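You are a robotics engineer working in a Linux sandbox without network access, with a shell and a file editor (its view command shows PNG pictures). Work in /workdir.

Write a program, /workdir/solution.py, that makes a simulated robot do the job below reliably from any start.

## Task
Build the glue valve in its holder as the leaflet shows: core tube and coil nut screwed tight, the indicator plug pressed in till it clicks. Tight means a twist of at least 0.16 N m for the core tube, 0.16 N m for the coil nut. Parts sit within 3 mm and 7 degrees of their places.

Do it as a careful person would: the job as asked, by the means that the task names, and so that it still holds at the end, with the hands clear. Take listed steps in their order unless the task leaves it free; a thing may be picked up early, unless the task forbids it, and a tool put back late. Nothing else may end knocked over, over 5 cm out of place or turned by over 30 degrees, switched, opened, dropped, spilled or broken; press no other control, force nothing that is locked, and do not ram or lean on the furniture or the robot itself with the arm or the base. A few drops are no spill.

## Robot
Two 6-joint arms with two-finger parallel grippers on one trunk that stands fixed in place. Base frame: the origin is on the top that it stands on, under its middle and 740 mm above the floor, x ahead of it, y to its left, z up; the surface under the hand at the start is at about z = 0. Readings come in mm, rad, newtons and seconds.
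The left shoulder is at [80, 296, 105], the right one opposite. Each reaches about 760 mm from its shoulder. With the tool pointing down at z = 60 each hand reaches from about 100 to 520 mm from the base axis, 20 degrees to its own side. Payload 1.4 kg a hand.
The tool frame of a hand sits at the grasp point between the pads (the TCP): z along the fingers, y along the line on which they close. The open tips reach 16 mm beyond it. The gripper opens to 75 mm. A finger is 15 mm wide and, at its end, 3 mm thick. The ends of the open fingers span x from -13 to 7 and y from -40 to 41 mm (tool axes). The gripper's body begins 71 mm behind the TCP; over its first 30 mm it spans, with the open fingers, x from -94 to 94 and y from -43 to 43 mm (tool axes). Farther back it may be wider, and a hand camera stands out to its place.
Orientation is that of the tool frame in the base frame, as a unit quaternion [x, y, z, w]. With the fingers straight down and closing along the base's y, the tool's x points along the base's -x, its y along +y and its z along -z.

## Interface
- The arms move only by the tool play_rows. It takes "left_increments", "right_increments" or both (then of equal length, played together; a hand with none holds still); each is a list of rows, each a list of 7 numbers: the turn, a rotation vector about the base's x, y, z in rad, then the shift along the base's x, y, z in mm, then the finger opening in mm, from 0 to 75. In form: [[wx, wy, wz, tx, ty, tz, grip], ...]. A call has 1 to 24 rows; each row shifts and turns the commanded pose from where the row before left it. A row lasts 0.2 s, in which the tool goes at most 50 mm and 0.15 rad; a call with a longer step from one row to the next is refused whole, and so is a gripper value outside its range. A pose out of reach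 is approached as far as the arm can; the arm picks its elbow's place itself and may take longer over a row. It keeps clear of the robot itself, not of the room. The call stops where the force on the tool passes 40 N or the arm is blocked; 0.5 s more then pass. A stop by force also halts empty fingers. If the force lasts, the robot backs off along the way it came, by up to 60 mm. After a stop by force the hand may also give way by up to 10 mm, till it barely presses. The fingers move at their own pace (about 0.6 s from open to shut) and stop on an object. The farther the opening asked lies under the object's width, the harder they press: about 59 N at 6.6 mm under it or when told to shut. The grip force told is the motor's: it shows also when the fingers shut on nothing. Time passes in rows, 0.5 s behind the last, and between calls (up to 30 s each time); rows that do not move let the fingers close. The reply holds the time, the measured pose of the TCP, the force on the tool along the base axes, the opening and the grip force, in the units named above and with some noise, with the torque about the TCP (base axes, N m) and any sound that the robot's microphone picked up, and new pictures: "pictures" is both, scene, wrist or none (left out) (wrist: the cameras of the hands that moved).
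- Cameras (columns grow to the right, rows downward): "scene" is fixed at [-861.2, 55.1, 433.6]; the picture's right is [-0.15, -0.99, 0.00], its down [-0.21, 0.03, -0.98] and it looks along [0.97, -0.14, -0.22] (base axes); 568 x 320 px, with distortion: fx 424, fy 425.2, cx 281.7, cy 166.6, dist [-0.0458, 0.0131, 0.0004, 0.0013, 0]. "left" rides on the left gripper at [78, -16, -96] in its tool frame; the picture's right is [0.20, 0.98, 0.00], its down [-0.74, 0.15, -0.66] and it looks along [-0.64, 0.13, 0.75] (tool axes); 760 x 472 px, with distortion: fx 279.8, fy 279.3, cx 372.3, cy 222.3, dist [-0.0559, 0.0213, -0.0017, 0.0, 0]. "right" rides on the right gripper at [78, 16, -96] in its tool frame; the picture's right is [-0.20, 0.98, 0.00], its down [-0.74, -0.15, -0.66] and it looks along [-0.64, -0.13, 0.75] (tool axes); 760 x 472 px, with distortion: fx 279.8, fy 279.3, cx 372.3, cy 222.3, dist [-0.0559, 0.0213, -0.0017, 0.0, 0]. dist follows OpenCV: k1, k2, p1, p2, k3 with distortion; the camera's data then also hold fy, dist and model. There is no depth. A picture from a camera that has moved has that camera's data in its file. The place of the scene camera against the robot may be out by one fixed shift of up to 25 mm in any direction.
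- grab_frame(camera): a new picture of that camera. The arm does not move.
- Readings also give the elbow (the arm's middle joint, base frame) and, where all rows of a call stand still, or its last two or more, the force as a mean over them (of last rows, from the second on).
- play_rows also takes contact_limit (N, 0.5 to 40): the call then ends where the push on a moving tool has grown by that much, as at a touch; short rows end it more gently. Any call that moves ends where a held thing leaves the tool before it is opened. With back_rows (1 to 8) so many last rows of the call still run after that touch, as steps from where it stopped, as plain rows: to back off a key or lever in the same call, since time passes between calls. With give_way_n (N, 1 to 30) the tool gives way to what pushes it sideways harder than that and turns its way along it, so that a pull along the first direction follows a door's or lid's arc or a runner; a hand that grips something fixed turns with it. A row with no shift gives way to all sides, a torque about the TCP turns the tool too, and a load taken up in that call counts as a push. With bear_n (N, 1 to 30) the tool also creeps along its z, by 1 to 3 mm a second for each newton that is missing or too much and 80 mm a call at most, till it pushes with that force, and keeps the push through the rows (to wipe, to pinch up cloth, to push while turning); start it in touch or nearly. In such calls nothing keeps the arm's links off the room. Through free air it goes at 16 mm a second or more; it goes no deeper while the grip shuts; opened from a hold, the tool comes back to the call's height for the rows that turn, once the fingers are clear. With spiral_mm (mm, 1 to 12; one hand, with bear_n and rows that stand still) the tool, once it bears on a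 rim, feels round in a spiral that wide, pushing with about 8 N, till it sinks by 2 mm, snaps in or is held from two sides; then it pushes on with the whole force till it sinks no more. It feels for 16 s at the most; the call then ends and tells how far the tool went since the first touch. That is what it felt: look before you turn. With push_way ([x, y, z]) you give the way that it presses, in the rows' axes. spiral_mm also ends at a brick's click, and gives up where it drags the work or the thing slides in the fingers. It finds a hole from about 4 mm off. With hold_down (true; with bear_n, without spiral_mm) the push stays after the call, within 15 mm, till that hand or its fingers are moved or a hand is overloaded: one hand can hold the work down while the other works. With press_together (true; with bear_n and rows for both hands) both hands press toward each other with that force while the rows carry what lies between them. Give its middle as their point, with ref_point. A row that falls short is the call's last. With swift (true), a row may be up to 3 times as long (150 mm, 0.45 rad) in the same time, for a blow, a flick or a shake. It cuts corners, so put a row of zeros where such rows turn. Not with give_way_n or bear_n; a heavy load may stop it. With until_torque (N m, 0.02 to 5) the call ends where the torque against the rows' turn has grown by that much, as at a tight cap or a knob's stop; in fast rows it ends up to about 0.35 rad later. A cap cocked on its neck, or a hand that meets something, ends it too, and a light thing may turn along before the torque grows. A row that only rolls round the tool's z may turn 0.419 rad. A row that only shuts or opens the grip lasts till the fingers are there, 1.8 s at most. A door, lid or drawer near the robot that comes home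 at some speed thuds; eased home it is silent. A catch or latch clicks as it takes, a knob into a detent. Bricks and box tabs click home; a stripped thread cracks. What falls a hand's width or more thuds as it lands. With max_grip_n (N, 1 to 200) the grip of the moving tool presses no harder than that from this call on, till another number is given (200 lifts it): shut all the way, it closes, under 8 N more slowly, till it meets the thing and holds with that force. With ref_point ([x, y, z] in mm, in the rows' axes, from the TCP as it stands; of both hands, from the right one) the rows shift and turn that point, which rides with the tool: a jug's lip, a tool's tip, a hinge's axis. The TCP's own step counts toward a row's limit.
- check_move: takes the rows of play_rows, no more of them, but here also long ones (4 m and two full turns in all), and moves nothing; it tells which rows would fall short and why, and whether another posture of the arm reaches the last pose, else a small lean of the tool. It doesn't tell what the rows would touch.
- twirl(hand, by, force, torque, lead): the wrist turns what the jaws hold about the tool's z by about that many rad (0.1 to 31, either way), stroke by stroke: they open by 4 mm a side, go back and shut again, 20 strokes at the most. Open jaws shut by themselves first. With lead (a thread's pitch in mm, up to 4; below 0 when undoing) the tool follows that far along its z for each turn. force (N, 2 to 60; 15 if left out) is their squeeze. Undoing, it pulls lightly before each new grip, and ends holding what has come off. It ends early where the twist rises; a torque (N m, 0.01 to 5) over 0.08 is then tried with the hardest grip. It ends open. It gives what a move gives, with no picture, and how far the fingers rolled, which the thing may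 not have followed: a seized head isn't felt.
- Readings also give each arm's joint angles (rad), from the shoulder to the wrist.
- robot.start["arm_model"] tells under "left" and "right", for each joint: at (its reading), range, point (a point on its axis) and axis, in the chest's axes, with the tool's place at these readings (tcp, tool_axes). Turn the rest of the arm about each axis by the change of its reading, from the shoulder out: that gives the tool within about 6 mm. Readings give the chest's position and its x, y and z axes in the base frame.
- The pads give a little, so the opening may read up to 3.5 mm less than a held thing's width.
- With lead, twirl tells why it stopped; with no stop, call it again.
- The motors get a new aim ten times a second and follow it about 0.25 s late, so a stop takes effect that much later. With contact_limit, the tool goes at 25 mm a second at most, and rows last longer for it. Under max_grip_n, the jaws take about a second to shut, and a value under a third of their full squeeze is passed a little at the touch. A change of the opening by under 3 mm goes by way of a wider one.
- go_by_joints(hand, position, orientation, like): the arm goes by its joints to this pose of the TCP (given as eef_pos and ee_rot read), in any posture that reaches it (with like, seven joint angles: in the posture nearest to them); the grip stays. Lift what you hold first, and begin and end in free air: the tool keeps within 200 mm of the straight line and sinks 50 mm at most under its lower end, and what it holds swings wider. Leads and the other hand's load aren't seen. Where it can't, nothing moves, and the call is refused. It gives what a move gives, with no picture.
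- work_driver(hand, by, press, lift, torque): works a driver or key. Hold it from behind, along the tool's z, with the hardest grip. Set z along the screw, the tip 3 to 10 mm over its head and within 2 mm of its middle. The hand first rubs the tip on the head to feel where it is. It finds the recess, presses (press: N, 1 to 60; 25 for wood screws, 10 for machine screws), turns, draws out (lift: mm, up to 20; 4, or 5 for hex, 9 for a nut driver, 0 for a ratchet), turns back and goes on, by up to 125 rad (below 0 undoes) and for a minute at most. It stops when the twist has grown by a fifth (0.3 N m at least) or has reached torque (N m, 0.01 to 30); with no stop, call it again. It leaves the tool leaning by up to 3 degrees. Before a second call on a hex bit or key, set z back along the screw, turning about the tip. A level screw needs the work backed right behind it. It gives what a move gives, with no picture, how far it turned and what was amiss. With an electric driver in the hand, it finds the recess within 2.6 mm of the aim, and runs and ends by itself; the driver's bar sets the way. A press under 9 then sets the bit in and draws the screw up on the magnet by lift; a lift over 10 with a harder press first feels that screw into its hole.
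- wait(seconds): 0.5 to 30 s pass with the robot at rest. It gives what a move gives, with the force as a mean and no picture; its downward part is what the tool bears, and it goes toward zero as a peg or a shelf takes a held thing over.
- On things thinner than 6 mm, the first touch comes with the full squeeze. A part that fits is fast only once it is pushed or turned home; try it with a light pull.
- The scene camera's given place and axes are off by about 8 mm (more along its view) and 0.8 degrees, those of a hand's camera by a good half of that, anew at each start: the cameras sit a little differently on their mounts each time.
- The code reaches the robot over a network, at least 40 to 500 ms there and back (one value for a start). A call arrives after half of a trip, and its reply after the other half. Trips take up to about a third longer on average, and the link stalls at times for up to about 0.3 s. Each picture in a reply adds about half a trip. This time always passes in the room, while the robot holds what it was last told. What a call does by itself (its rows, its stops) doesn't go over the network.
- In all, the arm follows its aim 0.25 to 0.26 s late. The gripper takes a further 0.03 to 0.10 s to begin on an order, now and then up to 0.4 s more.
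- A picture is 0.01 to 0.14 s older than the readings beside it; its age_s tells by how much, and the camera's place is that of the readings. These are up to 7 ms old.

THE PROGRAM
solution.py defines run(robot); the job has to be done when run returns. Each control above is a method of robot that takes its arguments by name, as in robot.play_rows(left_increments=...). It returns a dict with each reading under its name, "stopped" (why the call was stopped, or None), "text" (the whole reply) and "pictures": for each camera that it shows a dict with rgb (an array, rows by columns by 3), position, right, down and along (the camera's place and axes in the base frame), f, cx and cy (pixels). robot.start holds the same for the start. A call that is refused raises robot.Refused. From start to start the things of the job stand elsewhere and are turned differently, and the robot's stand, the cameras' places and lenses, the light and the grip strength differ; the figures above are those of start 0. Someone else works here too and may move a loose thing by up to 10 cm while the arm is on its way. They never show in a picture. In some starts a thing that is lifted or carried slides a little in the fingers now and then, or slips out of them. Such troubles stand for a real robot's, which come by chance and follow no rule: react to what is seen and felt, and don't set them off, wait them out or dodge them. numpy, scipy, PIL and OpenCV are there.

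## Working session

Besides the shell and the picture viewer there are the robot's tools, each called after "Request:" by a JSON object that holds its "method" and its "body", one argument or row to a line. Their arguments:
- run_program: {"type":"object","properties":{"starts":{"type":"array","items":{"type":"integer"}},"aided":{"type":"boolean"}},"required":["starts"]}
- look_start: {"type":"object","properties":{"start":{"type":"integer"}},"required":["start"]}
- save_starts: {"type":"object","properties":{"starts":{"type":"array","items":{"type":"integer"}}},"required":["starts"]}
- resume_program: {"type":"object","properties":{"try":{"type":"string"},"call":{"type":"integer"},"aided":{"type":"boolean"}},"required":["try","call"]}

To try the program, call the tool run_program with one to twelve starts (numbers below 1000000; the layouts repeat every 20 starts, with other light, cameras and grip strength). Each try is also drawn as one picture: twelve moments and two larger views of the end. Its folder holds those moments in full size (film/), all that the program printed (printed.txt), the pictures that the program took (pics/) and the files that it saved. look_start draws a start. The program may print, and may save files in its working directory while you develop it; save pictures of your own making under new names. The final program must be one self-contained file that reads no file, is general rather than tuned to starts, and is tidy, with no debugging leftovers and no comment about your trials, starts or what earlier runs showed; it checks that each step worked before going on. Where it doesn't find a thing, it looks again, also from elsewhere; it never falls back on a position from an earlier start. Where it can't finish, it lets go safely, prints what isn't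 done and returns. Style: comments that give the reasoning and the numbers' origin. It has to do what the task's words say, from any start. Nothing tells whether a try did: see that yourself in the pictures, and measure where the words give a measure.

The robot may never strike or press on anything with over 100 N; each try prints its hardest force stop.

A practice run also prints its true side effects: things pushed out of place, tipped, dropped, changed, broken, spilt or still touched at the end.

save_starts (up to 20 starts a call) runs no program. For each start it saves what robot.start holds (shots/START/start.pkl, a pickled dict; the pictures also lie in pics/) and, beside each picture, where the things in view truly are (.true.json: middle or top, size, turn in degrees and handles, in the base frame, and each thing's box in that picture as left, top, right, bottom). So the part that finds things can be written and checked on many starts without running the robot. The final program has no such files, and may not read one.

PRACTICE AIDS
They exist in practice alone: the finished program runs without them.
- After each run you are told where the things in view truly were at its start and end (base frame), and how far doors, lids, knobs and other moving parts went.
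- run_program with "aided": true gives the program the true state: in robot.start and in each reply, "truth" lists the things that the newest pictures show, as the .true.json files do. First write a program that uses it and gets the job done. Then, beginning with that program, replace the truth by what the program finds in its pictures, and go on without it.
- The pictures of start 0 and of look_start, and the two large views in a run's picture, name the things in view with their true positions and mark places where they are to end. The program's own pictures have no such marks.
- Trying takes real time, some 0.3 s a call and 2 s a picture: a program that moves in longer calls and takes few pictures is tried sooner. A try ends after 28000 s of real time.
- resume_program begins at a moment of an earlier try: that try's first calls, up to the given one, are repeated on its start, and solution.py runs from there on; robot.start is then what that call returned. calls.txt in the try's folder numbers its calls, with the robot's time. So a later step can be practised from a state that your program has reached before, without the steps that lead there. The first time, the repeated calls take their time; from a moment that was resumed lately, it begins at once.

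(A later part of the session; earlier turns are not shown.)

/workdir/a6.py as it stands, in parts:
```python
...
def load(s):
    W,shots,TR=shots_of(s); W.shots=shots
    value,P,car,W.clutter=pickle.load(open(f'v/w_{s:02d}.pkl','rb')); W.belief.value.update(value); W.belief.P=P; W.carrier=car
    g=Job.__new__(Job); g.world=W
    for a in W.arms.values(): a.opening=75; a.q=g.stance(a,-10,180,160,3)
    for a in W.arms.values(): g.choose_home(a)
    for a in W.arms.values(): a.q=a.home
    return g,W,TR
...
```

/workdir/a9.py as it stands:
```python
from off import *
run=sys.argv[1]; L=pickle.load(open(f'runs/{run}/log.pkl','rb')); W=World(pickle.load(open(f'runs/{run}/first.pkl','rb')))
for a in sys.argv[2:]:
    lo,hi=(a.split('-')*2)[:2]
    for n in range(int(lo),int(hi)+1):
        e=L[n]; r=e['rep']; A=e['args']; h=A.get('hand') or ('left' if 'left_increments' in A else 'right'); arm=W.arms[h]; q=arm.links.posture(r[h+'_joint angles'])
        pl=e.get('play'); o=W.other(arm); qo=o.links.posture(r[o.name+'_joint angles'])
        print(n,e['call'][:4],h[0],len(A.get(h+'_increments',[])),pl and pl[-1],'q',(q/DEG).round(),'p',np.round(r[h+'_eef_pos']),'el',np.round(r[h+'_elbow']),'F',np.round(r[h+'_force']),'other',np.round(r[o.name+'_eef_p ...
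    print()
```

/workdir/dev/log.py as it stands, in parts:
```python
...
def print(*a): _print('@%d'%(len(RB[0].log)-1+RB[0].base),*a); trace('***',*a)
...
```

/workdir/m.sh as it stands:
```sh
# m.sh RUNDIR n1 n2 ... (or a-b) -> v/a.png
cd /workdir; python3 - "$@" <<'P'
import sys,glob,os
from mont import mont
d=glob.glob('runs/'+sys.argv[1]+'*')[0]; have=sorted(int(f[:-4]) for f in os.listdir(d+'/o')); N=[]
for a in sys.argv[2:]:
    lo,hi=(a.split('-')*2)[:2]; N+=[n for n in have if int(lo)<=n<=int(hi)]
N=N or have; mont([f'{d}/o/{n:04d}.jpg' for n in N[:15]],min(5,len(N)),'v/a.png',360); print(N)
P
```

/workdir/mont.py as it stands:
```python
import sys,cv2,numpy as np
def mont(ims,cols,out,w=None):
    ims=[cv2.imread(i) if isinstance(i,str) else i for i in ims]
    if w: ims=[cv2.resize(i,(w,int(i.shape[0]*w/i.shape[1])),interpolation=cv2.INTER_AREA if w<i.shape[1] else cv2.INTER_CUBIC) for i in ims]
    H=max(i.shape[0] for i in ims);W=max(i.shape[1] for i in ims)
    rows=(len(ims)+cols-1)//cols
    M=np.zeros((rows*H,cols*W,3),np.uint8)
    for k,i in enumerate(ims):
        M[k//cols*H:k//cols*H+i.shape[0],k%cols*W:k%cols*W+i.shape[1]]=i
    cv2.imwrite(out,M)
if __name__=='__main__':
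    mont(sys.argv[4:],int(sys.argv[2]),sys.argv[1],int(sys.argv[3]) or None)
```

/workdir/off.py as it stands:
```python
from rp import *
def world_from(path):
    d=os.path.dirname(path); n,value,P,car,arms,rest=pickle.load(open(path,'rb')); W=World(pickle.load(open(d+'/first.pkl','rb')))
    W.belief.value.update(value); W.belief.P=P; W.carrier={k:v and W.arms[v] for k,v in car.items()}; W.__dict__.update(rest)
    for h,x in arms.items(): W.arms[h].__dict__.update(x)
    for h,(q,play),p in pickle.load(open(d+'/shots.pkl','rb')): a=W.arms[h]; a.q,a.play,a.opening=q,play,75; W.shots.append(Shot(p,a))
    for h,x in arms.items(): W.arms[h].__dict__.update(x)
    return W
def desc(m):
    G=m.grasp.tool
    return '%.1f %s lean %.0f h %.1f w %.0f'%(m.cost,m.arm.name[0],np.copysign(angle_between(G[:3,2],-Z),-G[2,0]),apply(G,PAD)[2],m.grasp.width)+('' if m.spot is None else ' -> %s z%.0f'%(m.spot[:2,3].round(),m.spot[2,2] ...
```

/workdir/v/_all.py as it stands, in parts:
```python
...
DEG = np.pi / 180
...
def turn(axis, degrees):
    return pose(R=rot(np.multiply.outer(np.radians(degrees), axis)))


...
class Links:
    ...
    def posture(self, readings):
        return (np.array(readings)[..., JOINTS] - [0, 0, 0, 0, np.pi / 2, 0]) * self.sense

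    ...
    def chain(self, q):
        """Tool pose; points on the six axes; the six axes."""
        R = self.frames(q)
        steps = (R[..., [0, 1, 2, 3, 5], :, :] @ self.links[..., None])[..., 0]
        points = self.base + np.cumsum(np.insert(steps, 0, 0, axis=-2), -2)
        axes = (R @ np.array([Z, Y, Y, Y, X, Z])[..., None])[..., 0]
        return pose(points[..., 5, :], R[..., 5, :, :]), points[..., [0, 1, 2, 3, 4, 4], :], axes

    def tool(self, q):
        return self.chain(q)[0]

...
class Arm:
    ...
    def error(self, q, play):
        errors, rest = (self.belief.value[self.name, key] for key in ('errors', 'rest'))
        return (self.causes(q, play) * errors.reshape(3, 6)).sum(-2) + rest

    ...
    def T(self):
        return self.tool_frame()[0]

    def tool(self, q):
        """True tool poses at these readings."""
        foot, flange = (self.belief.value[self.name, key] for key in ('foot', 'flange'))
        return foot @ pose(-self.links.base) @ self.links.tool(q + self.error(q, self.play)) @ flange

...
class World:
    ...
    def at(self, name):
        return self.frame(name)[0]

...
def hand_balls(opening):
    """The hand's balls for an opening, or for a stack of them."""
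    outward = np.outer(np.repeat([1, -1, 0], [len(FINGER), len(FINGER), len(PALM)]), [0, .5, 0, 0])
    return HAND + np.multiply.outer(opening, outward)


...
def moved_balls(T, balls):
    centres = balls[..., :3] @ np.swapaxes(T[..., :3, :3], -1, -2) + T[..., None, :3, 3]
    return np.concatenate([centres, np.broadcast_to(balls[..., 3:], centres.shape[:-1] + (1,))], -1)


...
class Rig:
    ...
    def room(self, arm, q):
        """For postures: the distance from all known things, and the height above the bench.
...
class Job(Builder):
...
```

View /workdir/v/a.png

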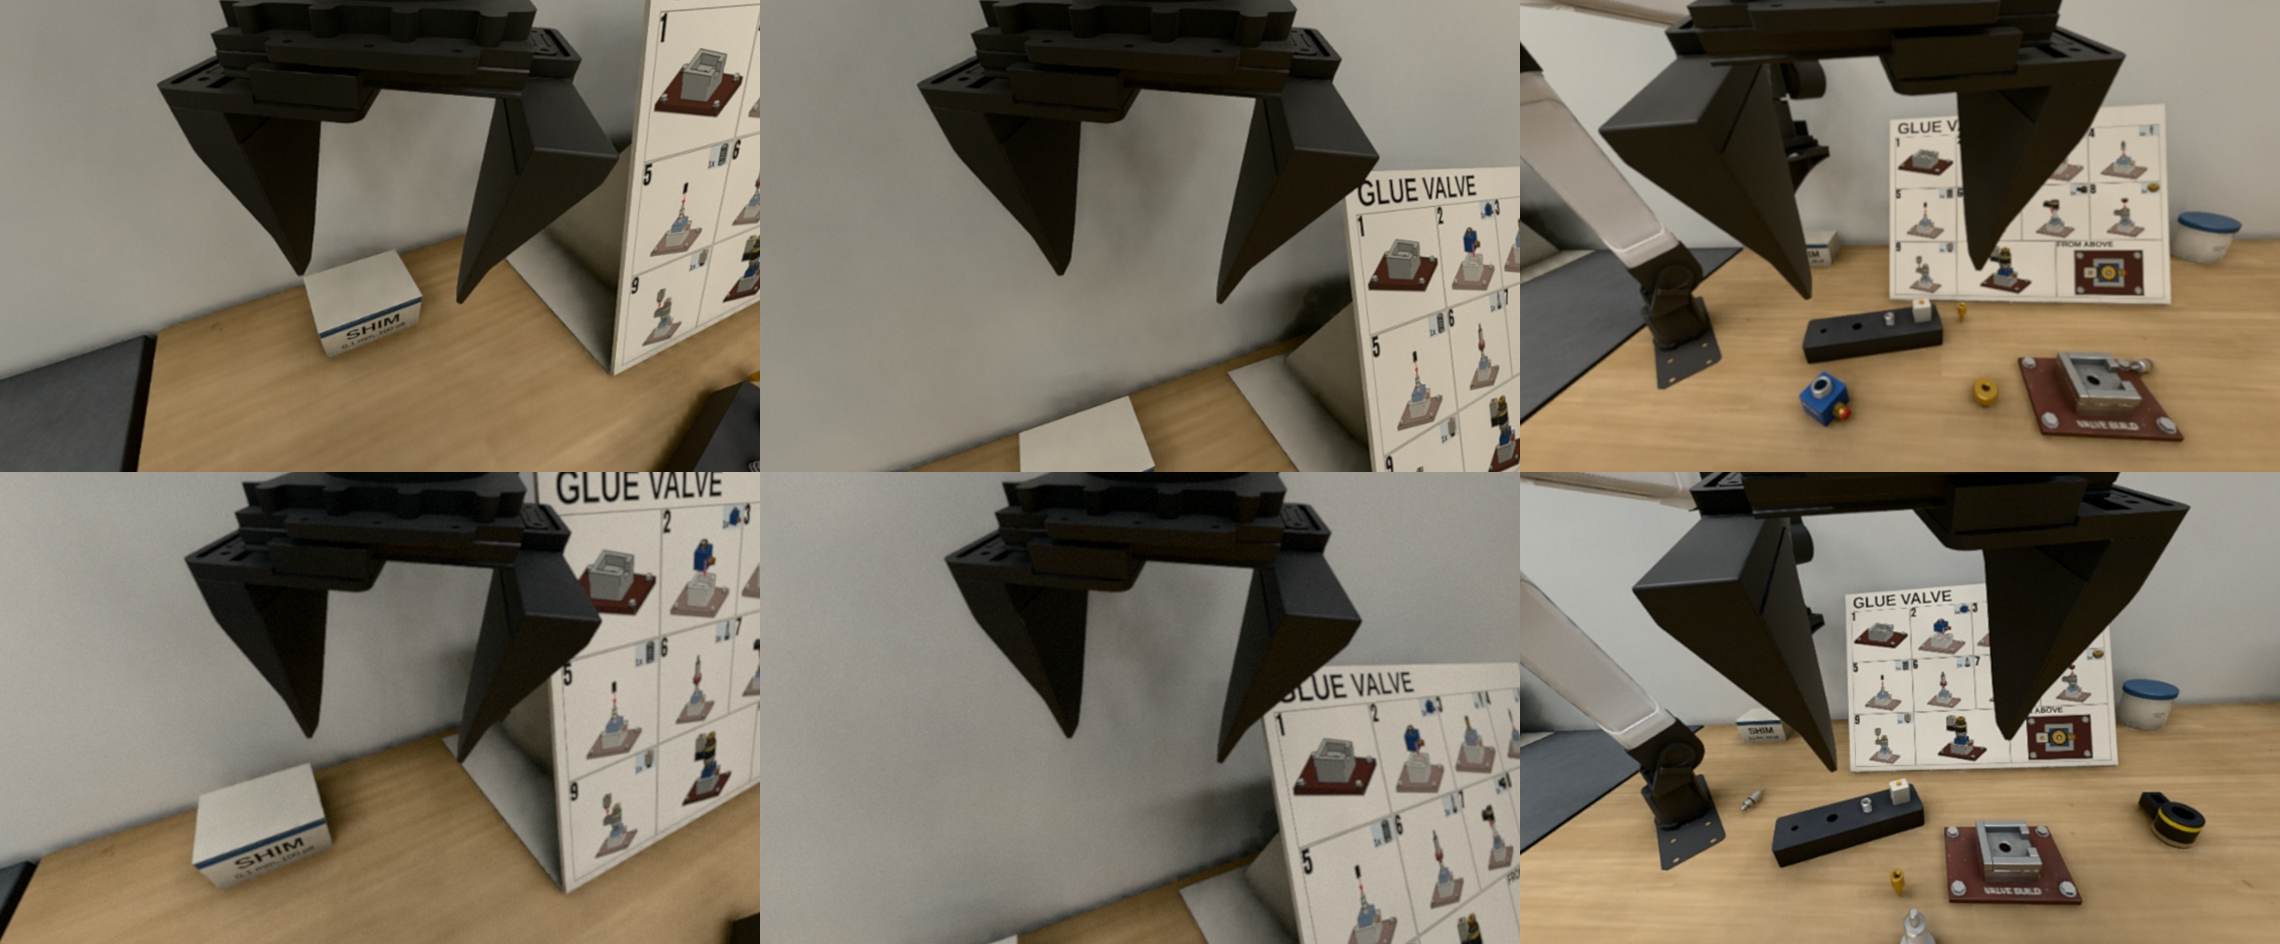

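View /workdir/runs/036_start32/film.png

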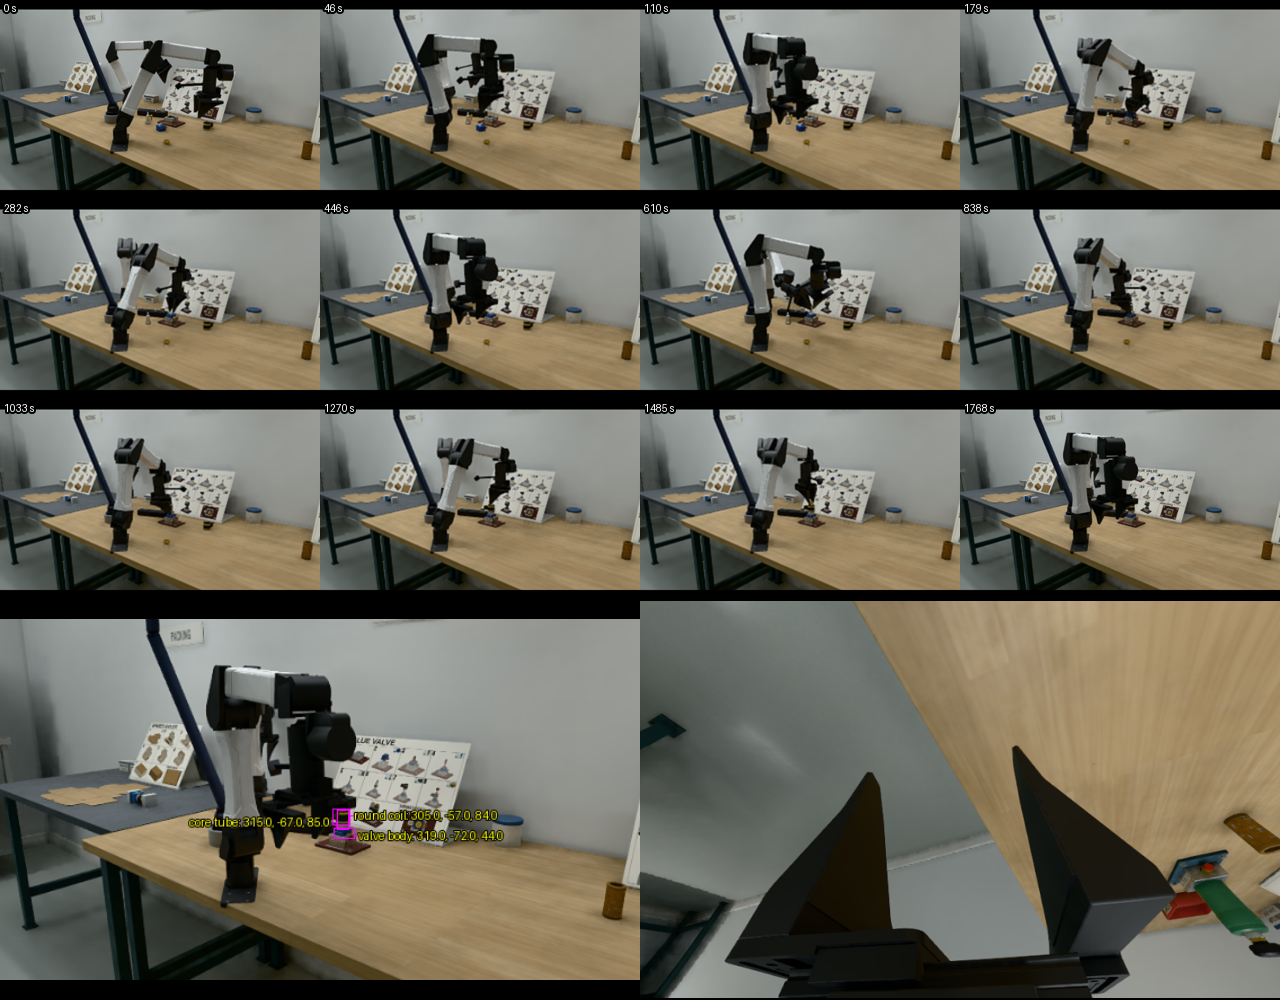

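```bash
cd /workdir; cat > a10.py <<'E'
from off import *
for run,calls,leaf in (('036_start26',(45,49,153,649,154,650,43,156),(546,57,-46)),('036_start32',(156,226,228,234,236,158,155),(498,116,-45))):
    L=pickle.load(open(f'runs/{run}/log.pkl','rb')); W=world_from(f'runs/{run}/ck_plug.pkl'); arm=W.arms['left']; g=Job.__new__(Job); g.world=W
    n=turn(Z,leaf[2])[:3,1]; d0=n[:2]@leaf[:2]; print(run,'believed leaflet',n@W.at('leaflet')[:3,3]-d0, 'home',(arm.home/DEG).round())
    for c in calls:
        r=L[c]['rep']; q=arm.links.posture(r['left_joint angles']); T,P,A=arm.links.chain(q+arm.error(q,0*q)); arm.opening=r['left_opening']
        b=moved_balls(arm.tool(q),hand_balls(arm.opening))
        print(c,(q/DEG).round(),'joints behind leaflet',(P[2:5]@n-d0).round(),'z',P[2:5,2].round(),'tcp',(T[:3,3]@n-d0).round(),'hand',(b[:,:3]@n+b[:,3]-d0).max().round(),'room',g.room(arm,q[None]).round(),'fwd.n',(-T[:3,0]@n).round(2),(r['stopped'] or '')[28:70])
print(arm.links.links.round(), arm.links.base)
E
python3 a10.py; python3 - <<'E'
import cv2
im=cv2.imread('/workdir/runs/036_start32/film/06_610s.png'); im2=cv2.imread('/workdir/runs/036_start32/film/00_0s.png'); print(im.shape)
import numpy as np
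h,w=im.shape[:2]
cv2.imwrite('/workdir/v/a.png',np.hstack([cv2.resize(x[:int(h*.85),int(w*.25):int(w*.8)],None,fx=2.5*568/w,fy=2.5*568/w,interpolation=cv2.INTER_CUBIC) for x in (im2,im)]))
E
```

```text
036_start26 believed leaflet -6.37307939707398 home [ 75.  -6. 100.  80.   0.   1.]
45 [ 23. -14. 106.  83.  -0.   1.] joints behind leaflet [-223.    9.   13.] z [361. 412. 338.] tcp -20.0 hand 61.0 room [[ 40. 154.]] fwd.n 0.94 : the arm was blocked; the commanded pose 
49 [ 27. -14. 105.  85.  -0.   1.] joints behind leaflet [-226.   10.   13.] z [360. 416. 342.] tcp -23.0 hand 58.0 room [[ 40. 159.]] fwd.n 0.96 : the arm was blocked; the commanded pose 
153 [ 74. -11. 100.  81.  -1.  -0.] joints behind leaflet [-207.    3.   11.] z [364. 427. 354.] tcp -11.0 hand 72.0 room [[ 40. 167.]] fwd.n 0.84 : the force on the tool passed its limit a
649 [ 75. -10.  99.  82.  -0.   1.] joints behind leaflet [-205.    4.   11.] z [364. 427. 353.] tcp -12.0 hand 71.0 room [[ 40. 167.]] fwd.n 0.85 : the arm was blocked; the commanded pose 
154 [ 74. -11. 100.  81.  -1.  -0.] joints behind leaflet [-207.    3.   11.] z [364. 427. 354.] tcp -11.0 hand 72.0 room [[ 40. 167.]] fwd.n 0.84 
650 [ 75. -10.  99.  82.  -0.   1.] joints behind leaflet [-205.    4.   11.] z [364. 427. 353.] tcp -12.0 hand 71.0 room [[ 40. 167.]] fwd.n 0.85 
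43 [ 10. -13. 107.  83.   0.   0.] joints behind leaflet [-215.   -8.   -7.] z [362. 404. 330.] tcp -41.0 hand 47.0 room [[ 40. 148.]] fwd.n 0.84 
156 [ 74. -11. 100.  81.  -1.  -0.] joints behind leaflet [-207.    3.   11.] z [364. 427. 354.] tcp -11.0 hand 72.0 room [[ 40. 167.]] fwd.n 0.84 
036_start32 believed leaflet -6.935913395303089 home [ 78.  -6. 102.  85.   2.   2.]
156 [ 70.  -9. 106.  85.   5.  -0.] joints behind leaflet [-200.   31.   33.] z [366. 398. 324.] tcp 1.0 hand 86.0 room [[ 35. 141.]] fwd.n 0.91 : the arm was blocked; the commanded pose 
226 [ 25.  -8. 123.  75.  23. -30.] joints behind leaflet [-194.   34.   25.] z [366. 317. 244.] tcp -57.0 hand 66.0 room [[34. 87.]] fwd.n 0.94 ): the arm was blocked; the commanded pose
228 [ 30. -10. 122.  78.  21. -27.] joints behind leaflet [-204.   35.   26.] z [365. 331. 258.] tcp -48.0 hand 67.0 room [[35. 96.]] fwd.n 0.95 : the arm was blocked (forearm on somethin
234 [ 36. -12. 109.  87.  -5. -16.] joints behind leaflet [-216.   30.   29.] z [363. 395. 321.] tcp -11.0 hand 72.0 room [[ 40. 136.]] fwd.n 0.99 ): the arm was blocked; the commanded pose
236 [ 39. -12. 109.  88.  -4. -15.] joints behind leaflet [-216.   32.   31.] z [363. 396. 323.] tcp -12.0 hand 73.0 room [[ 40. 138.]] fwd.n 0.99 : the arm was blocked (forearm on somethin
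158 [ 78.  -6. 102.  85.   2.   2.] joints behind leaflet [-187.   29.   32.] z [367. 403. 329.] tcp 0.0 hand 87.0 room [[ 35. 147.]] fwd.n 0.87 
155 [ 78.  -6. 101.  85.   3.   2.] joints behind leaflet [-186.   30.   33.] z [368. 404. 330.] tcp 2.0 hand 88.0 room [[ 34. 137.]] fwd.n 0.87 
[[ 20.  -0.  41.]
 [  0.  -0. 264.]
 [-60.  -0. 245.]
 [  0.   0.  74.]
 [ 44.  -0. 166.]] [ 60.  300.1  64. ]
(400, 640, 3)
```

View /workdir/v/a.png

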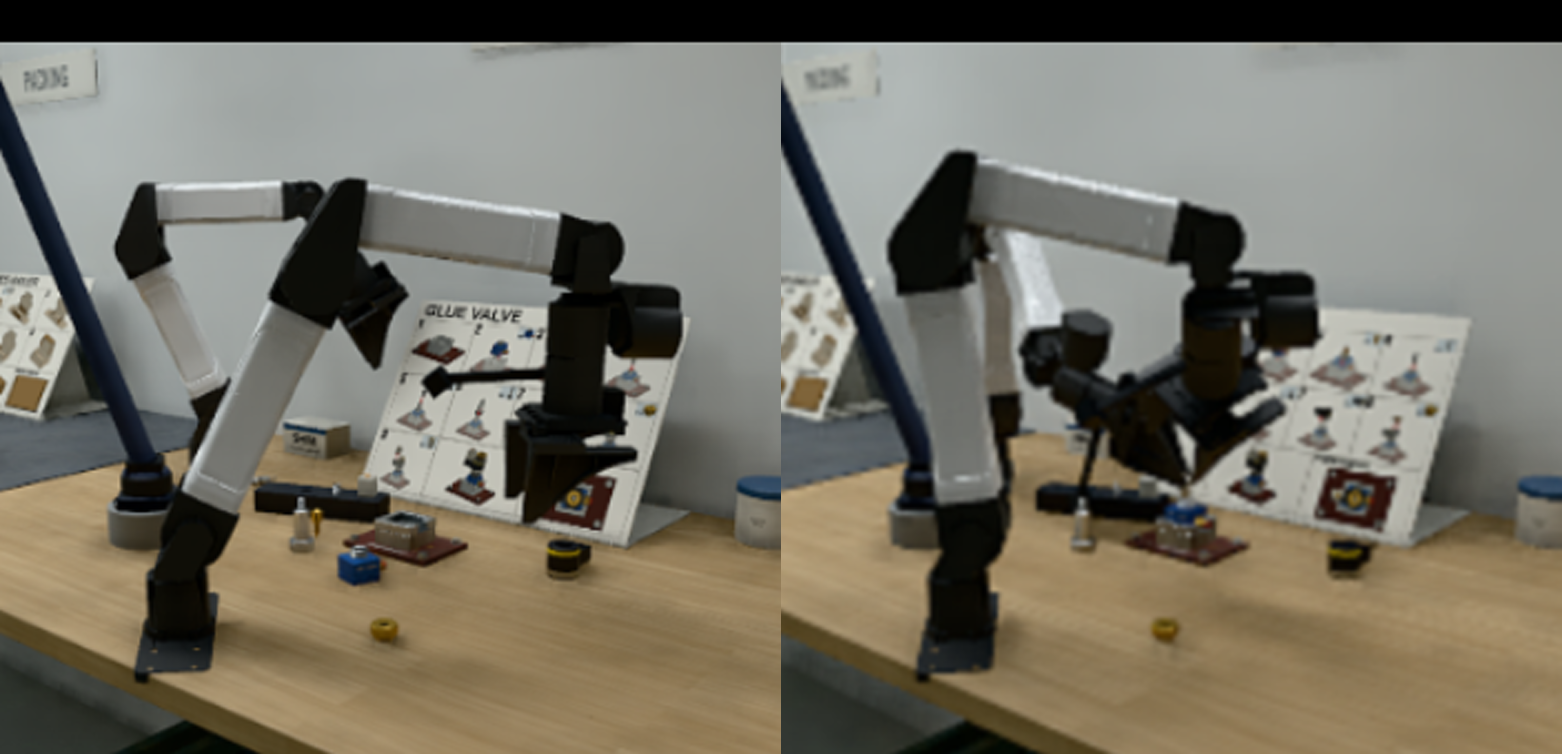

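```bash
cd /workdir; awk '$1>=107 && $1<=205 || /\*\*\* (body|!|ok body)/' runs/036_start30/trace.txt | grep -v "^find\|^lookout\|^plan\|CHECK\|^stroke"| sed -n 1,42p | cut -c1-190; python3 a9.py 036_start30 141-146
```

```text
107 l hover body hol=0.69/1.2 bod=0.60/0.2 | xy [ 2.67 -1.68] depth -5.9 sd [0.15 0.24 0.28] z 41.8 tilt 7.0 | true [375, 22, 61] foot 39 tilt 7 yaw -90
108 r hover body hol=0.56/0.7 bod=0.44/0.7 | xy [ 2.6  -1.67] depth -6.0 sd [0.18 0.24 0.25] z 41.8 tilt 6.9 | true [375, 22, 61] foot 39 tilt 7 yaw -90
111 l insert body hol=0.67/2.3 bod=0.58/0.4 | xy [ 0.79 -1.19] depth -0.2 sd [0.14 0.23 0.28] z 36.1 tilt 8.5 | true [376, 24, 55] foot 33 tilt 8 yaw -89
117 l hover body hol=0.68/1.9 bod=0.59/0.2 | xy [-1.65  3.  ] depth -5.2 sd [0.15 0.2  0.33] z 41.0 tilt 6.7 | true [377, 23, 59] foot 37 tilt 7 yaw -90
118 r hover body hol=0.57/0.9 bod=0.39/0.6 | xy [-1.63  3.  ] depth -5.1 sd [0.18 0.21 0.29] z 41.0 tilt 6.7 | true [377, 23, 59] foot 37 tilt 7 yaw -90
121 l insert body hol=0.62/2.3 bod=0.59/0.4 | xy [-0.66  1.68] depth -0.6 sd [0.15 0.18 0.31] z 36.4 tilt 8.8 | true [375, 22, 54] foot 32 tilt 9 yaw -89
129 l hover body hol=0.68/1.7 bod=0.59/0.1 | xy [ 0.19 -0.99] depth -5.9 sd [0.15 0.19 0.35] z 41.7 tilt 6.3 | true [375, 21, 59] foot 38 tilt 6 yaw -90
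130 r hover body hol=0.58/0.7 bod=0.41/0.4 | xy [ 0.19 -0.98] depth -5.9 sd [0.17 0.2  0.29] z 41.7 tilt 6.3 | true [375, 21, 59] foot 38 tilt 6 yaw -90
142 l hover body hol=0.69/1.0 bod=0.59/0.1 | xy [-1.55 -1.26] depth -5.3 sd [0.14 0.18 0.35] z 41.1 tilt 6.5 | true [375, 23, 59] foot 37 tilt 7 yaw -90
143 r hover body hol=0.58/0.3 bod=0.38/0.5 | xy [-1.53 -1.21] depth -5.4 sd [0.17 0.2  0.29] z 41.3 tilt 6.5 | true [375, 23, 59] foot 37 tilt 7 yaw -90
*** ! play_rows stopped in row 12 (left hand): the force on the tool passed its limit at 40 N (the readings are from after the stop); the commanded pose is now the measured one []
*** body: the left arm stopped: stopped in row 12 (left hand): the force on the tool passed its limit at 40 N (the readings are from after the stop); the commanded pose is now the measured o
147 l recover body hol=0.62/2.1 bod=0.42/2.7 | xy [4.31 1.13] depth -24.8 sd [0.16 0.79 0.86] z 60.6 tilt 14.6 | true [377, 16, 75] foot 49 tilt 19 yaw -89
154 l put_down body hol=0.57/1.1 bod=0.47/1.3 |  z 11.3 tilt 0.1 | true [314, 162, 28] foot 8 tilt 5 yaw -27
156 l put_down body hol=0.57/1.5 bod=0.46/0.8 |  z 2.2 tilt 0.2 | true [313, 163, 19] foot -1 tilt 5 yaw -27
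160 l put_down body hol=0.58/1.3 bod=0.63/2.3 |  z 1.0 tilt 0.5 | true [313, 163, 18] foot 0 tilt 0 yaw -27
164 lookout (no body)
168 l expect body hol=0.60/1.4 bod=0.65/0.6 |  z -0.0 tilt 0.0 | true [313, 163, 18] foot 0 tilt 0 yaw -27
171 l expect body hol=0.58/0.8 bod=0.60/0.5 |  z -0.0 tilt 0.0 | true [313, 163, 18] foot 0 tilt 0 yaw -27
178 l expect body hol=0.55/0.7 bod=0.60/0.7 |  z -0.0 tilt 0.0 | true [313, 163, 18] foot 0 tilt 0 yaw -27
180 l seize body hol=0.55/1.3 bod=0.55/0.8 |  z -0.0 tilt 0.2 | true [313, 163, 18] foot 0 tilt 0 yaw -27
182 l expect body hol=0.59/0.9 bod=0.58/0.8 |  z 27.9 tilt 0.2 | true [313, 163, 46] foot 27 tilt 0 yaw -27
185 l expect body hol=0.68/0.9 bod=0.61/0.4 | xy [-1.18  0.15] depth -9.2 sd [0.2  0.29 0.39] z 45.2 tilt 0.2 | true [375, 24, 63] foot 45 tilt 0 yaw -90
194 l hover body hol=0.67/1.0 bod=0.60/0.3 | xy [2.8  1.95] depth -7.2 sd [0.19 0.3  0.34] z 43.2 tilt 7.7 | true [375, 22, 62] foot 40 tilt 8 yaw -90
197 l insert body hol=0.69/1.1 bod=0.59/0.5 | xy [0.45 0.4 ] depth 6.7 sd [0.17 0.29 0.31] z 29.2 tilt 7.7 | true [374, 24, 48] foot 27 tilt 8 yaw -90
199 l insert body hol=0.68/1.1 bod=0.58/0.3 | xy [0.26 0.11] depth 10.2 sd [0.16 0.26 0.34] z 25.8 tilt 0.2 | true [375, 23, 44] foot 26 tilt 0 yaw -90
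203 bring (no body)
*** ok body 203 26.0 0
141 play l 3 pulse q [-47.  47.  52.  84.   1.  46.] p [371.  14.  69.] el [206. 145. 285.] F [-2.  1. -2.] other [ 280. -134.  158.] 
142 play l 1 picture q [-47.  47.  52.  84.   1.  46.] p [371.  14.  69.] el [206. 145. 285.] F [-1.  1. -2.] other [ 280. -134.  158.] 
143 play r 1 picture q [ 35. -36. 135.  32. -11. -33.] p [ 280. -134.  158.] el [ -52. -379.  317.] F [ 0. -0. -0.] other [371.  14.  69.] 
144 play l 24 None q [-47.  49.  49.  84.   2.  45.] p [374.   5.  66.] el [211. 141. 279.] F [-2.  2.  3.] other [ 280. -134.  158.] stopped in row 12 (left hand): the force on the tool passed its limit at 40 N (the reading
145 go_b l 0 None q [-47.  49.  49.  84.   2.  45.] p [374.   5.  66.] el [210. 141. 279.] F [-3.  2.  2.] other [ 280. -134.  158.] 
146 play l 8 follow q [-47.  46.  49.  84.   2.  45.] p [374.   4.  88.] el [203. 149. 290.] F [-0. -0. -3.] other [ 280. -134.  158.] 
```

```bash
cd /workdir; sed -n '/CHECKPOINT tube/,/ok tube/p' runs/036_start25/trace.txt | grep -E "insert|\*\*\*|plan|expect|witn|inspect|seize|lookout" | cut -c1-200 | head -50; echo; sed -n '/CHECKPOINT tube/,/ok tube/p' runs/036_start19/trace.txt | grep -vE "hover" | cut -c1-200 | head -40
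```

```text
plan tube 4.2 left lean -15.0 at [229.  30.  -0.] None
261 l expect tube hol=0.67/1.0 tub=0.60/0.5 |  z -0.0 tilt 0.0 | true [228, 29, 33] foot 0 tilt 0 yaw 43
264 l expect tube hol=0.65/1.0 tub=0.60/0.8 |  z -0.0 tilt 0.1 | true [228, 29, 33] foot 0 tilt 0 yaw 43
269 l expect tube hol=0.64/1.5 tub=0.57/0.9 |  z -0.0 tilt 0.1 | true [228, 29, 33] foot 0 tilt 0 yaw 43
271 l seize tube hol=0.64/1.0 tub=0.56/1.0 |  z 0.0 tilt 0.5 | true [228, 29, 33] foot 0 tilt 0 yaw 43
273 l expect tube hol=0.66/0.8 tub=0.57/0.5 |  z 29.4 tilt 0.5 | true [228, 28, 62] foot 29 tilt 0 yaw 43
276 l expect tube hol=0.69/1.2 tub=0.62/0.4 bod=0.53/0.8 | xy [ 0.62 -2.48] depth -45.6 sd [0.35 0.35 0.56] z 106.6 tilt 0.8 | true [322, 29, 140] foot 107 tilt 0 yaw 13
286 l insert tube hol=0.64/1.0 tub=0.61/0.3 bod=0.50/0.8 | xy [-2.28  2.84] depth -22.4 sd [0.27 0.26 0.46] z 83.4 tilt 1.8 | true [327, 31, 116] foot 83 tilt 2 yaw 13
291 r witnesses tube hol=0.56/0.5 tub=0.55/0.3 bod=0.49/0.6 | xy [-2.36  2.98] depth -27.2 sd [0.34 0.41 0.46] z 88.2 tilt 1.5 | true [327, 32, 121] foot 88 tilt 2 yaw 13
299 l insert tube hol=0.64/0.9 tub=0.62/0.2 bod=0.49/0.9 | xy [-1.46  2.19] depth -23.0 sd [0.24 0.24 0.38] z 84.0 tilt 1.5 | true [326, 30, 117] foot 84 tilt 2 yaw 13
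315 l insert tube hol=0.64/1.1 tub=0.62/0.2 bod=0.55/1.0 | xy [-1.89  3.58] depth -22.2 sd [0.22 0.23 0.36] z 83.2 tilt 2.0 | true [327, 31, 116] foot 83 tilt 2 yaw 13
330 l insert tube hol=0.64/0.9 tub=0.64/0.1 bod=0.57/1.0 | xy [-1.89  2.15] depth -23.0 sd [0.2  0.21 0.34] z 84.0 tilt 1.5 | true [326, 31, 117] foot 84 tilt 2 yaw 12
337 l insert tube hol=0.65/1.4 tub=0.62/0.1 bod=0.53/0.9 | xy [-2.01  1.91] depth -22.9 sd [0.2  0.21 0.33] z 83.8 tilt 1.4 | true [326, 31, 117] foot 84 tilt 2 yaw 12
345 l insert tube hol=0.65/1.2 tub=0.63/0.1 bod=0.55/1.0 | xy [-0.93  1.88] depth -23.0 sd [0.19 0.2  0.33] z 84.0 tilt 1.2 | true [326, 30, 117] foot 84 tilt 1 yaw 12
355 l insert tube hol=0.64/1.3 tub=0.62/0.1 bod=0.49/0.4 | xy [-2.06  3.91] depth -22.2 sd [0.19 0.2  0.33] z 83.2 tilt 1.8 | true [327, 31, 116] foot 83 tilt 2 yaw 13
365 l insert tube hol=0.65/1.6 tub=0.63/0.2 bod=0.55/0.8 | xy [-0.88  1.18] depth -23.3 sd [0.18 0.2  0.33] z 84.2 tilt 0.7 | true [325, 30, 117] foot 84 tilt 1 yaw 13
381 l insert tube hol=0.65/0.9 tub=0.63/0.2 bod=0.49/0.5 | xy [-1.24  2.79] depth -22.9 sd [0.18 0.19 0.33] z 83.9 tilt 1.7 | true [327, 30, 117] foot 84 tilt 2 yaw 11
394 l insert tube hol=0.65/0.9 tub=0.62/0.2 bod=0.52/0.8 | xy [-1.17  1.45] depth -23.2 sd [0.18 0.19 0.31] z 84.1 tilt 1.0 | true [325, 31, 117] foot 84 tilt 1 yaw 12
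*** tube: the tube does not go in
414 lookout (no tube)
lookout [203. 146.  27.] ('left', array([244., 301., 128.]))
plan tube 4.0 left lean -15.0 at [203. 145.  -0.] None
418 l expect tube hol=0.66/0.8 tub=0.55/0.6 |  z -0.0 tilt 0.0 | true [202, 145, 33] foot 0 tilt 0 yaw 131
421 l expect tube hol=0.65/0.8 tub=0.58/1.1 |  z -0.0 tilt 0.0 | true [202, 145, 33] foot 0 tilt 0 yaw 131
427 l expect tube hol=0.59/1.0 tub=0.53/0.9 |  z -0.0 tilt 0.0 | true [202, 145, 33] foot 0 tilt 0 yaw 131
429 l seize tube hol=0.60/1.1 tub=0.53/1.2 |  z -0.0 tilt 0.4 | true [202, 145, 33] foot 0 tilt 0 yaw 131
431 l expect tube hol=0.61/0.9 tub=0.53/0.5 |  z 29.0 tilt 0.3 | true [203, 143, 61] foot 29 tilt 0 yaw 131
434 l expect tube hol=0.75/1.2 tub=0.66/0.2 bod=0.49/0.7 | xy [ 4.29 -3.95] depth -46.8 sd [0.3  0.31 0.54] z 107.8 tilt 0.8 | true [320, 26, 141] foot 108 tilt 0 yaw 75
448 l insert tube hol=0.65/0.9 tub=0.65/0.3 bod=0.55/0.9 | xy [-1.39  2.04] depth -23.0 sd [0.24 0.25 0.44] z 84.0 tilt 1.4 | true [326, 31, 117] foot 84 tilt 2 yaw 75
453 r witnesses tube hol=0.67/0.7 tub=0.53/0.2 bod=0.56/0.4 | xy [-1.43  2.15] depth -27.6 sd [0.32 0.41 0.45] z 88.5 tilt 1.2 | true [326, 31, 121] foot 88 tilt 2 yaw 75
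463 l insert tube hol=0.67/1.8 tub=0.66/0.2 bod=0.55/0.3 | xy [-2.05  3.32] depth -22.7 sd [0.21 0.23 0.37] z 83.6 tilt 1.9 | true [327, 31, 117] foot 84 tilt 2 yaw 75
477 l insert tube hol=0.66/0.9 tub=0.65/0.2 bod=0.48/0.4 | xy [-1.63  3.02] depth -22.9 sd [0.19 0.21 0.34] z 83.8 tilt 1.8 | true [327, 31, 117] foot 84 tilt 2 yaw 75
484 l insert tube hol=0.64/1.1 tub=0.63/0.2 bod=0.51/0.6 | xy [-0.57 -0.6 ] depth -15.1 sd [0.18 0.2  0.35] z 76.0 tilt 1.6 | true [324, 29, 109] foot 76 tilt 1 yaw 76
510 l insert tube hol=0.59/1.2 tub=0.66/0.5 bod=0.55/1.1 | xy [0.08 0.04] depth 5.8 sd [0.15 0.17 0.31] z 55.1 tilt 1.2 | true [324, 29, 88] foot 55 tilt 1 yaw 74
*** The tube is tight: 0.44 N m.
*** ok tube 665 52.0 0

CHECKPOINT tube 241
plan tube 4.6 left lean -22.0 at [215. 132.   0.] None
248 l expect tube hol=0.68/0.9 tub=0.69/0.6 |  z 0.0 tilt 0.0 | true [203, 135, 33] foot 0 tilt 0 yaw 150
251 l expect tube hol=0.67/1.7 tub=0.70/1.2 |  z 0.0 tilt 0.0 | true [203, 135, 33] foot 0 tilt 0 yaw 150
255 l expect tube hol=0.65/1.1 tub=0.68/1.1 |  z 0.0 tilt 0.0 | true [203, 135, 33] foot 0 tilt 0 yaw 150
257 l seize tube hol=0.64/1.3 tub=0.61/1.5 |  z 0.1 tilt 0.3 | true [204, 135, 33] foot 0 tilt 0 yaw 150
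259 l expect tube hol=0.67/1.6 tub=0.62/0.6 |  z 30.1 tilt 0.6 | true [204, 133, 62] foot 29 tilt 1 yaw 150
262 l expect tube hol=0.85/1.1 tub=0.64/0.9 bod=0.59/2.7 | xy [ 2.3  -1.57] depth -43.1 sd [0.35 0.37 0.56] z 104.2 tilt 0.4 | true [374, 28, 137] foot 104 tilt 0 yaw 111
277 l insert tube hol=0.82/0.9 tub=0.61/0.8 bod=0.71/2.9 | xy [-0.64 -0.98] depth -14.9 sd [0.25 0.27 0.52] z 76.0 tilt 1.5 | true [375, 30, 109] foot 76 tilt 1 yaw 111
288 l insert tube hol=0.81/1.1 tub=0.60/0.9 bod=0.67/2.0 | xy [ 0.01 -0.97] depth 6.1 sd [0.2  0.22 0.48] z 54.9 tilt 0.9 | true [375, 30, 88] foot 55 tilt 1 yaw 113
292 bring (no tube)
297 l reach tube hol=0.64/1.1 bod=0.38/0.9 tub=0.58/1.1 | xy [-0.2  -0.33] depth 5.7 sd [0.23 0.25 0.36] z 55.3 tilt 0.5 | true [375, 30, 88] foot 55 tilt 0 yaw 113
300 l reach tube hol=0.66/1.8 tub=0.59/1.4 bod=0.32/1.1 | xy [-0.21 -0.37] depth 5.7 sd [0.2  0.23 0.31] z 55.3 tilt 0.4 | true [375, 30, 88] foot 55 tilt 0 yaw 113
307 l reach tube hol=0.62/1.0 tub=0.60/0.7 bod=0.37/1.5 | xy [-0.23 -0.35] depth 5.8 sd [0.18 0.22 0.25] z 55.2 tilt 0.4 | true [375, 30, 88] foot 55 tilt 0 yaw 113
stroke 320 l [ 0.04  0.04  0.04  0.05  0.07  0.03  0.03  0.07  0.05  0.07 -0.01  0.02] 46.4 0.0
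324 l screw tube hol=0.62/1.5 tub=0.60/0.7 bod=0.37/1.3 | xy [-0.24 -0.35] depth 5.8 sd [0.17 0.21 0.23] z 55.2 tilt 0.3 | true [375, 30, 88] foot 55 tilt 0 yaw 113
stroke 339 l [0.09 0.07 0.06 0.06 0.05 0.07 0.08 0.05 0.04 0.07 0.07 0.05] 29.2 45.2
345 l screw tube hol=0.63/1.4 bod=0.36/1.1 tub=0.61/0.9 | xy [-0.24 -0.27] depth 6.5 sd [0.17 0.23 0.32] z 54.5 tilt 0.3 | true [375, 30, 87] foot 55 tilt 0 yaw -103
stroke 360 l [0.05 0.09 0.03 0.03 0.05 0.04 0.08 0.06 0.06 0.04 0.03 0.06] 29.2 45.6
366 l screw tube hol=0.61/1.3 bod=0.30/0.4 tub=0.56/0.5 | xy [-0.22 -0.3 ] depth 7.3 sd [0.18 0.24 0.36] z 53.7 tilt 0.3 | true [375, 30, 87] foot 54 tilt 0 yaw 43
stroke 380 l [0.07 0.07 0.06 0.07 0.09 0.04 0.07 0.06 0.09 0.08 0.07 0.03] 29.2 44.8
386 l screw tube hol=0.62/1.0 bod=0.31/0.6 tub=0.60/0.1 | xy [-0.22 -0.3 ] depth 7.9 sd [0.18 0.25 0.37] z 53.1 tilt 0.3 | true [375, 30, 86] foot 53 tilt 0 yaw -173
stroke 402 l [0.07 0.05 0.05 0.08 0.04 0.08 0.06 0.13 0.1  0.08 0.04 0.08] 29.2 45.2
408 l screw tube hol=0.61/1.0 bod=0.30/0.5 tub=0.56/0.3 | xy [-0.21 -0.31] depth 8.5 sd [0.19 0.27 0.38] z 52.5 tilt 0.4 | true [375, 30, 85] foot 53 tilt 0 yaw -28
stroke 427 l [0.02 0.05 0.07 0.07 0.03 0.06 0.06 0.1  0.07 0.08 0.08 0.33] 29.2 45.6
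433 l screw tube hol=0.61/0.9 bod=0.30/0.4 tub=0.56/0.2 | xy [-0.21 -0.33] depth 9.1 sd [0.19 0.28 0.39] z 51.9 tilt 0.4 | true [375, 30, 85] foot 52 tilt 0 yaw 118
*** ! play_rows stopped in row 4 (left hand): the held thing left the tool; the commanded pose is now the measured one []
stroke 446 l [0.53 0.48 0.42] 0.0 0.1
*** tube: the left arm stopped: stopped in row 4 (left hand): the held thing left the tool; the commanded pose is now the measured one
452 lookout (no tube)
lookout [385.  22. 100.] ('left', array([259., 147., 166.]))
457 l reach tube hol=0.64/0.7 bod=0.26/1.0 tub=0.48/0.8 | xy [ 0.19 -0.32] depth 8.6 sd [0.25 0.27 0.25] z 52.4 tilt 0.3 | true [375, 30, 85] foot 52 tilt 0 yaw 113
460 l reach tube hol=0.63/0.9 tub=0.54/0.8 bod=0.30/1.4 | xy [ 0.23 -0.39] depth 8.6 sd [0.21 0.25 0.23] z 52.4 tilt 0.2 | true [375, 30, 85] foot 52 tilt 0 yaw 113
465 l reach tube hol=0.63/1.5 tub=0.55/0.9 bod=0.30/1.4 | xy [ 0.27 -0.46] depth 8.7 sd [0.19 0.24 0.22] z 52.3 tilt 0.2 | true [375, 30, 85] foot 52 tilt 0 yaw 113
stroke 479 l [ 0.03  0.05  0.    0.04  0.06  0.02  0.    0.04 -0.01  0.04  0.04  0.01] 46.0 0.0
483 l screw tube hol=0.60/1.0 tub=0.56/0.9 bod=0.31/1.6 | xy [ 0.3  -0.49] depth 8.7 sd [0.18 0.23 0.2 ] z 52.3 tilt 0.1 | true [375, 30, 85] foot 52 tilt 0 yaw 113
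stroke 488 l [0.53] 29.2 45.4
*** The tube is tight: 0.46 N m.
492 l screw tube hol=0.57/1.4 bod=0.36/1.1 tub=0.49/1.2 | xy [ 0.27 -0.45] depth 8.4 sd [0.18 0.23 0.37] z 52.6 tilt 0.1 | true [375, 30, 85] foot 52 tilt 0 yaw 111
*** ok tube 492 52.0 0
```

```bash
cd /workdir; for d in runs/03[3456]_*; do echo -n "$(basename $d): "; for p in body nozzle needle spring tube coil nut plug; do echo -n "${p:0:3} $(grep -c " insert $p " $d/trace.txt) "; done; echo " | $(grep -cE '^\*\*\* (body|nozzle|needle|spring|tube|coil|nut|plug):' $d/trace.txt) troubles"; done; ./m.sh 036_start25 276-345
```

```text
033_start0: bod 2 noz 1 nee 0 spr 0 tub 0 coi 0 nut 0 plu 0  | 12 troubles
033_start3: bod 2 noz 1 nee 0 spr 0 tub 0 coi 0 nut 0 plu 0  | 11 troubles
033_start4: bod 3 noz 2 nee 2 spr 2 tub 2 coi 4 nut 1 plu 1  | 5 troubles
033_start6: bod 2 noz 1 nee 0 spr 0 tub 0 coi 0 nut 0 plu 0  | 11 troubles
033_start7: bod 3 noz 1 nee 0 spr 0 tub 0 coi 0 nut 0 plu 0  | 11 troubles
033_start8: bod 2 noz 2 nee 0 spr 0 tub 0 coi 0 nut 0 plu 0  | 11 troubles
034_start0: bod 3 noz 1 nee 2 spr 1 tub 3 coi 2 nut 1 plu 1  | 0 troubles
034_start10: bod 2 noz 0 nee 0 spr 0 tub 0 coi 0 nut 0 plu 0  | 12 troubles
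034_start11: bod 2 noz 10 nee 0 spr 0 tub 0 coi 0 nut 0 plu 0  | 12 troubles
034_start3: bod 2 noz 2 nee 2 spr 2 tub 6 coi 2 nut 1 plu 1  | 1 troubles
034_start6: bod 2 noz 1 nee 2 spr 1 tub 2 coi 2 nut 2 plu 1  | 0 troubles
034_start7: bod 3 noz 1 nee 0 spr 0 tub 0 coi 0 nut 0 plu 0  | 12 troubles
034_start8: bod 2 noz 2 nee 2 spr 1 tub 2 coi 2 nut 1 plu 2  | 2 troubles
034_start9: bod 2 noz 2 nee 2 spr 1 tub 3 coi 2 nut 1 plu 1  | 1 troubles
035_start1: bod 2 noz 1 nee 1 spr 1 tub 2 coi 2 nut 1 plu 7  | 11 troubles
035_start12: bod 3 noz 1 nee 1 spr 1 tub 2 coi 2 nut 2 plu 2  | 3 troubles
035_start13: bod 0 noz 0 nee 0 spr 0 tub 0 coi 0 nut 0 plu 0  | 0 troubles
035_start14: bod 2 noz 5 nee 2 spr 2 tub 3 coi 2 nut 2 plu 1  | 1 troubles
035_start15: bod 3 noz 1 nee 1 spr 1 tub 2 coi 2 nut 4 plu 2  | 2 troubles
035_start16: bod 2 noz 2 nee 2 spr 1 tub 2 coi 4 nut 2 plu 1  | 2 troubles
035_start2: bod 2 noz 1 nee 2 spr 1 tub 2 coi 2 nut 1 plu 2  | 1 troubles
035_start5: bod 2 noz 1 nee 2 spr 2 tub 0 coi 0 nut 0 plu 0  | 12 troubles
036_start17: bod 5 noz 2 nee 0 spr 0 tub 0 coi 0 nut 0 plu 0  | 12 troubles
036_start18: bod 2 noz 1 nee 1 spr 1 tub 2 coi 2 nut 1 plu 2  | 1 troubles
036_start19: bod 2 noz 1 nee 1 spr 1 tub 2 coi 2 nut 1 plu 1  | 1 troubles
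036_start25: bod 2 noz 1 nee 2 spr 1 tub 15 coi 2 nut 1 plu 2  | 1 troubles
036_start26: bod 3 noz 1 nee 2 spr 1 tub 10 coi 2 nut 1 plu 2  | 4 troubles
036_start27: bod 2 noz 1 nee 1 spr 1 tub 2 coi 2 nut 1 plu 2  | 2 troubles
036_start30: bod 5 noz 3 nee 2 spr 1 tub 2 coi 2 nut 1 plu 0  | 7 troubles
036_start31: bod 2 noz 1 nee 2 spr 1 tub 2 coi 2 nut 1 plu 2  | 0 troubles
036_start32: bod 3 noz 1 nee 4 spr 1 tub 2 coi 2 nut 1 plu 2  | 3 troubles
036_start33: bod 2 noz 1 nee 2 spr 1 tub 9 coi 2 nut 1 plu 2  | 0 troubles
[276, 284, 286, 291, 296, 297, 299, 306, 307, 312, 313, 315, 322, 323, 327, 328, 330, 334, 335, 337, 342, 343, 345]
```

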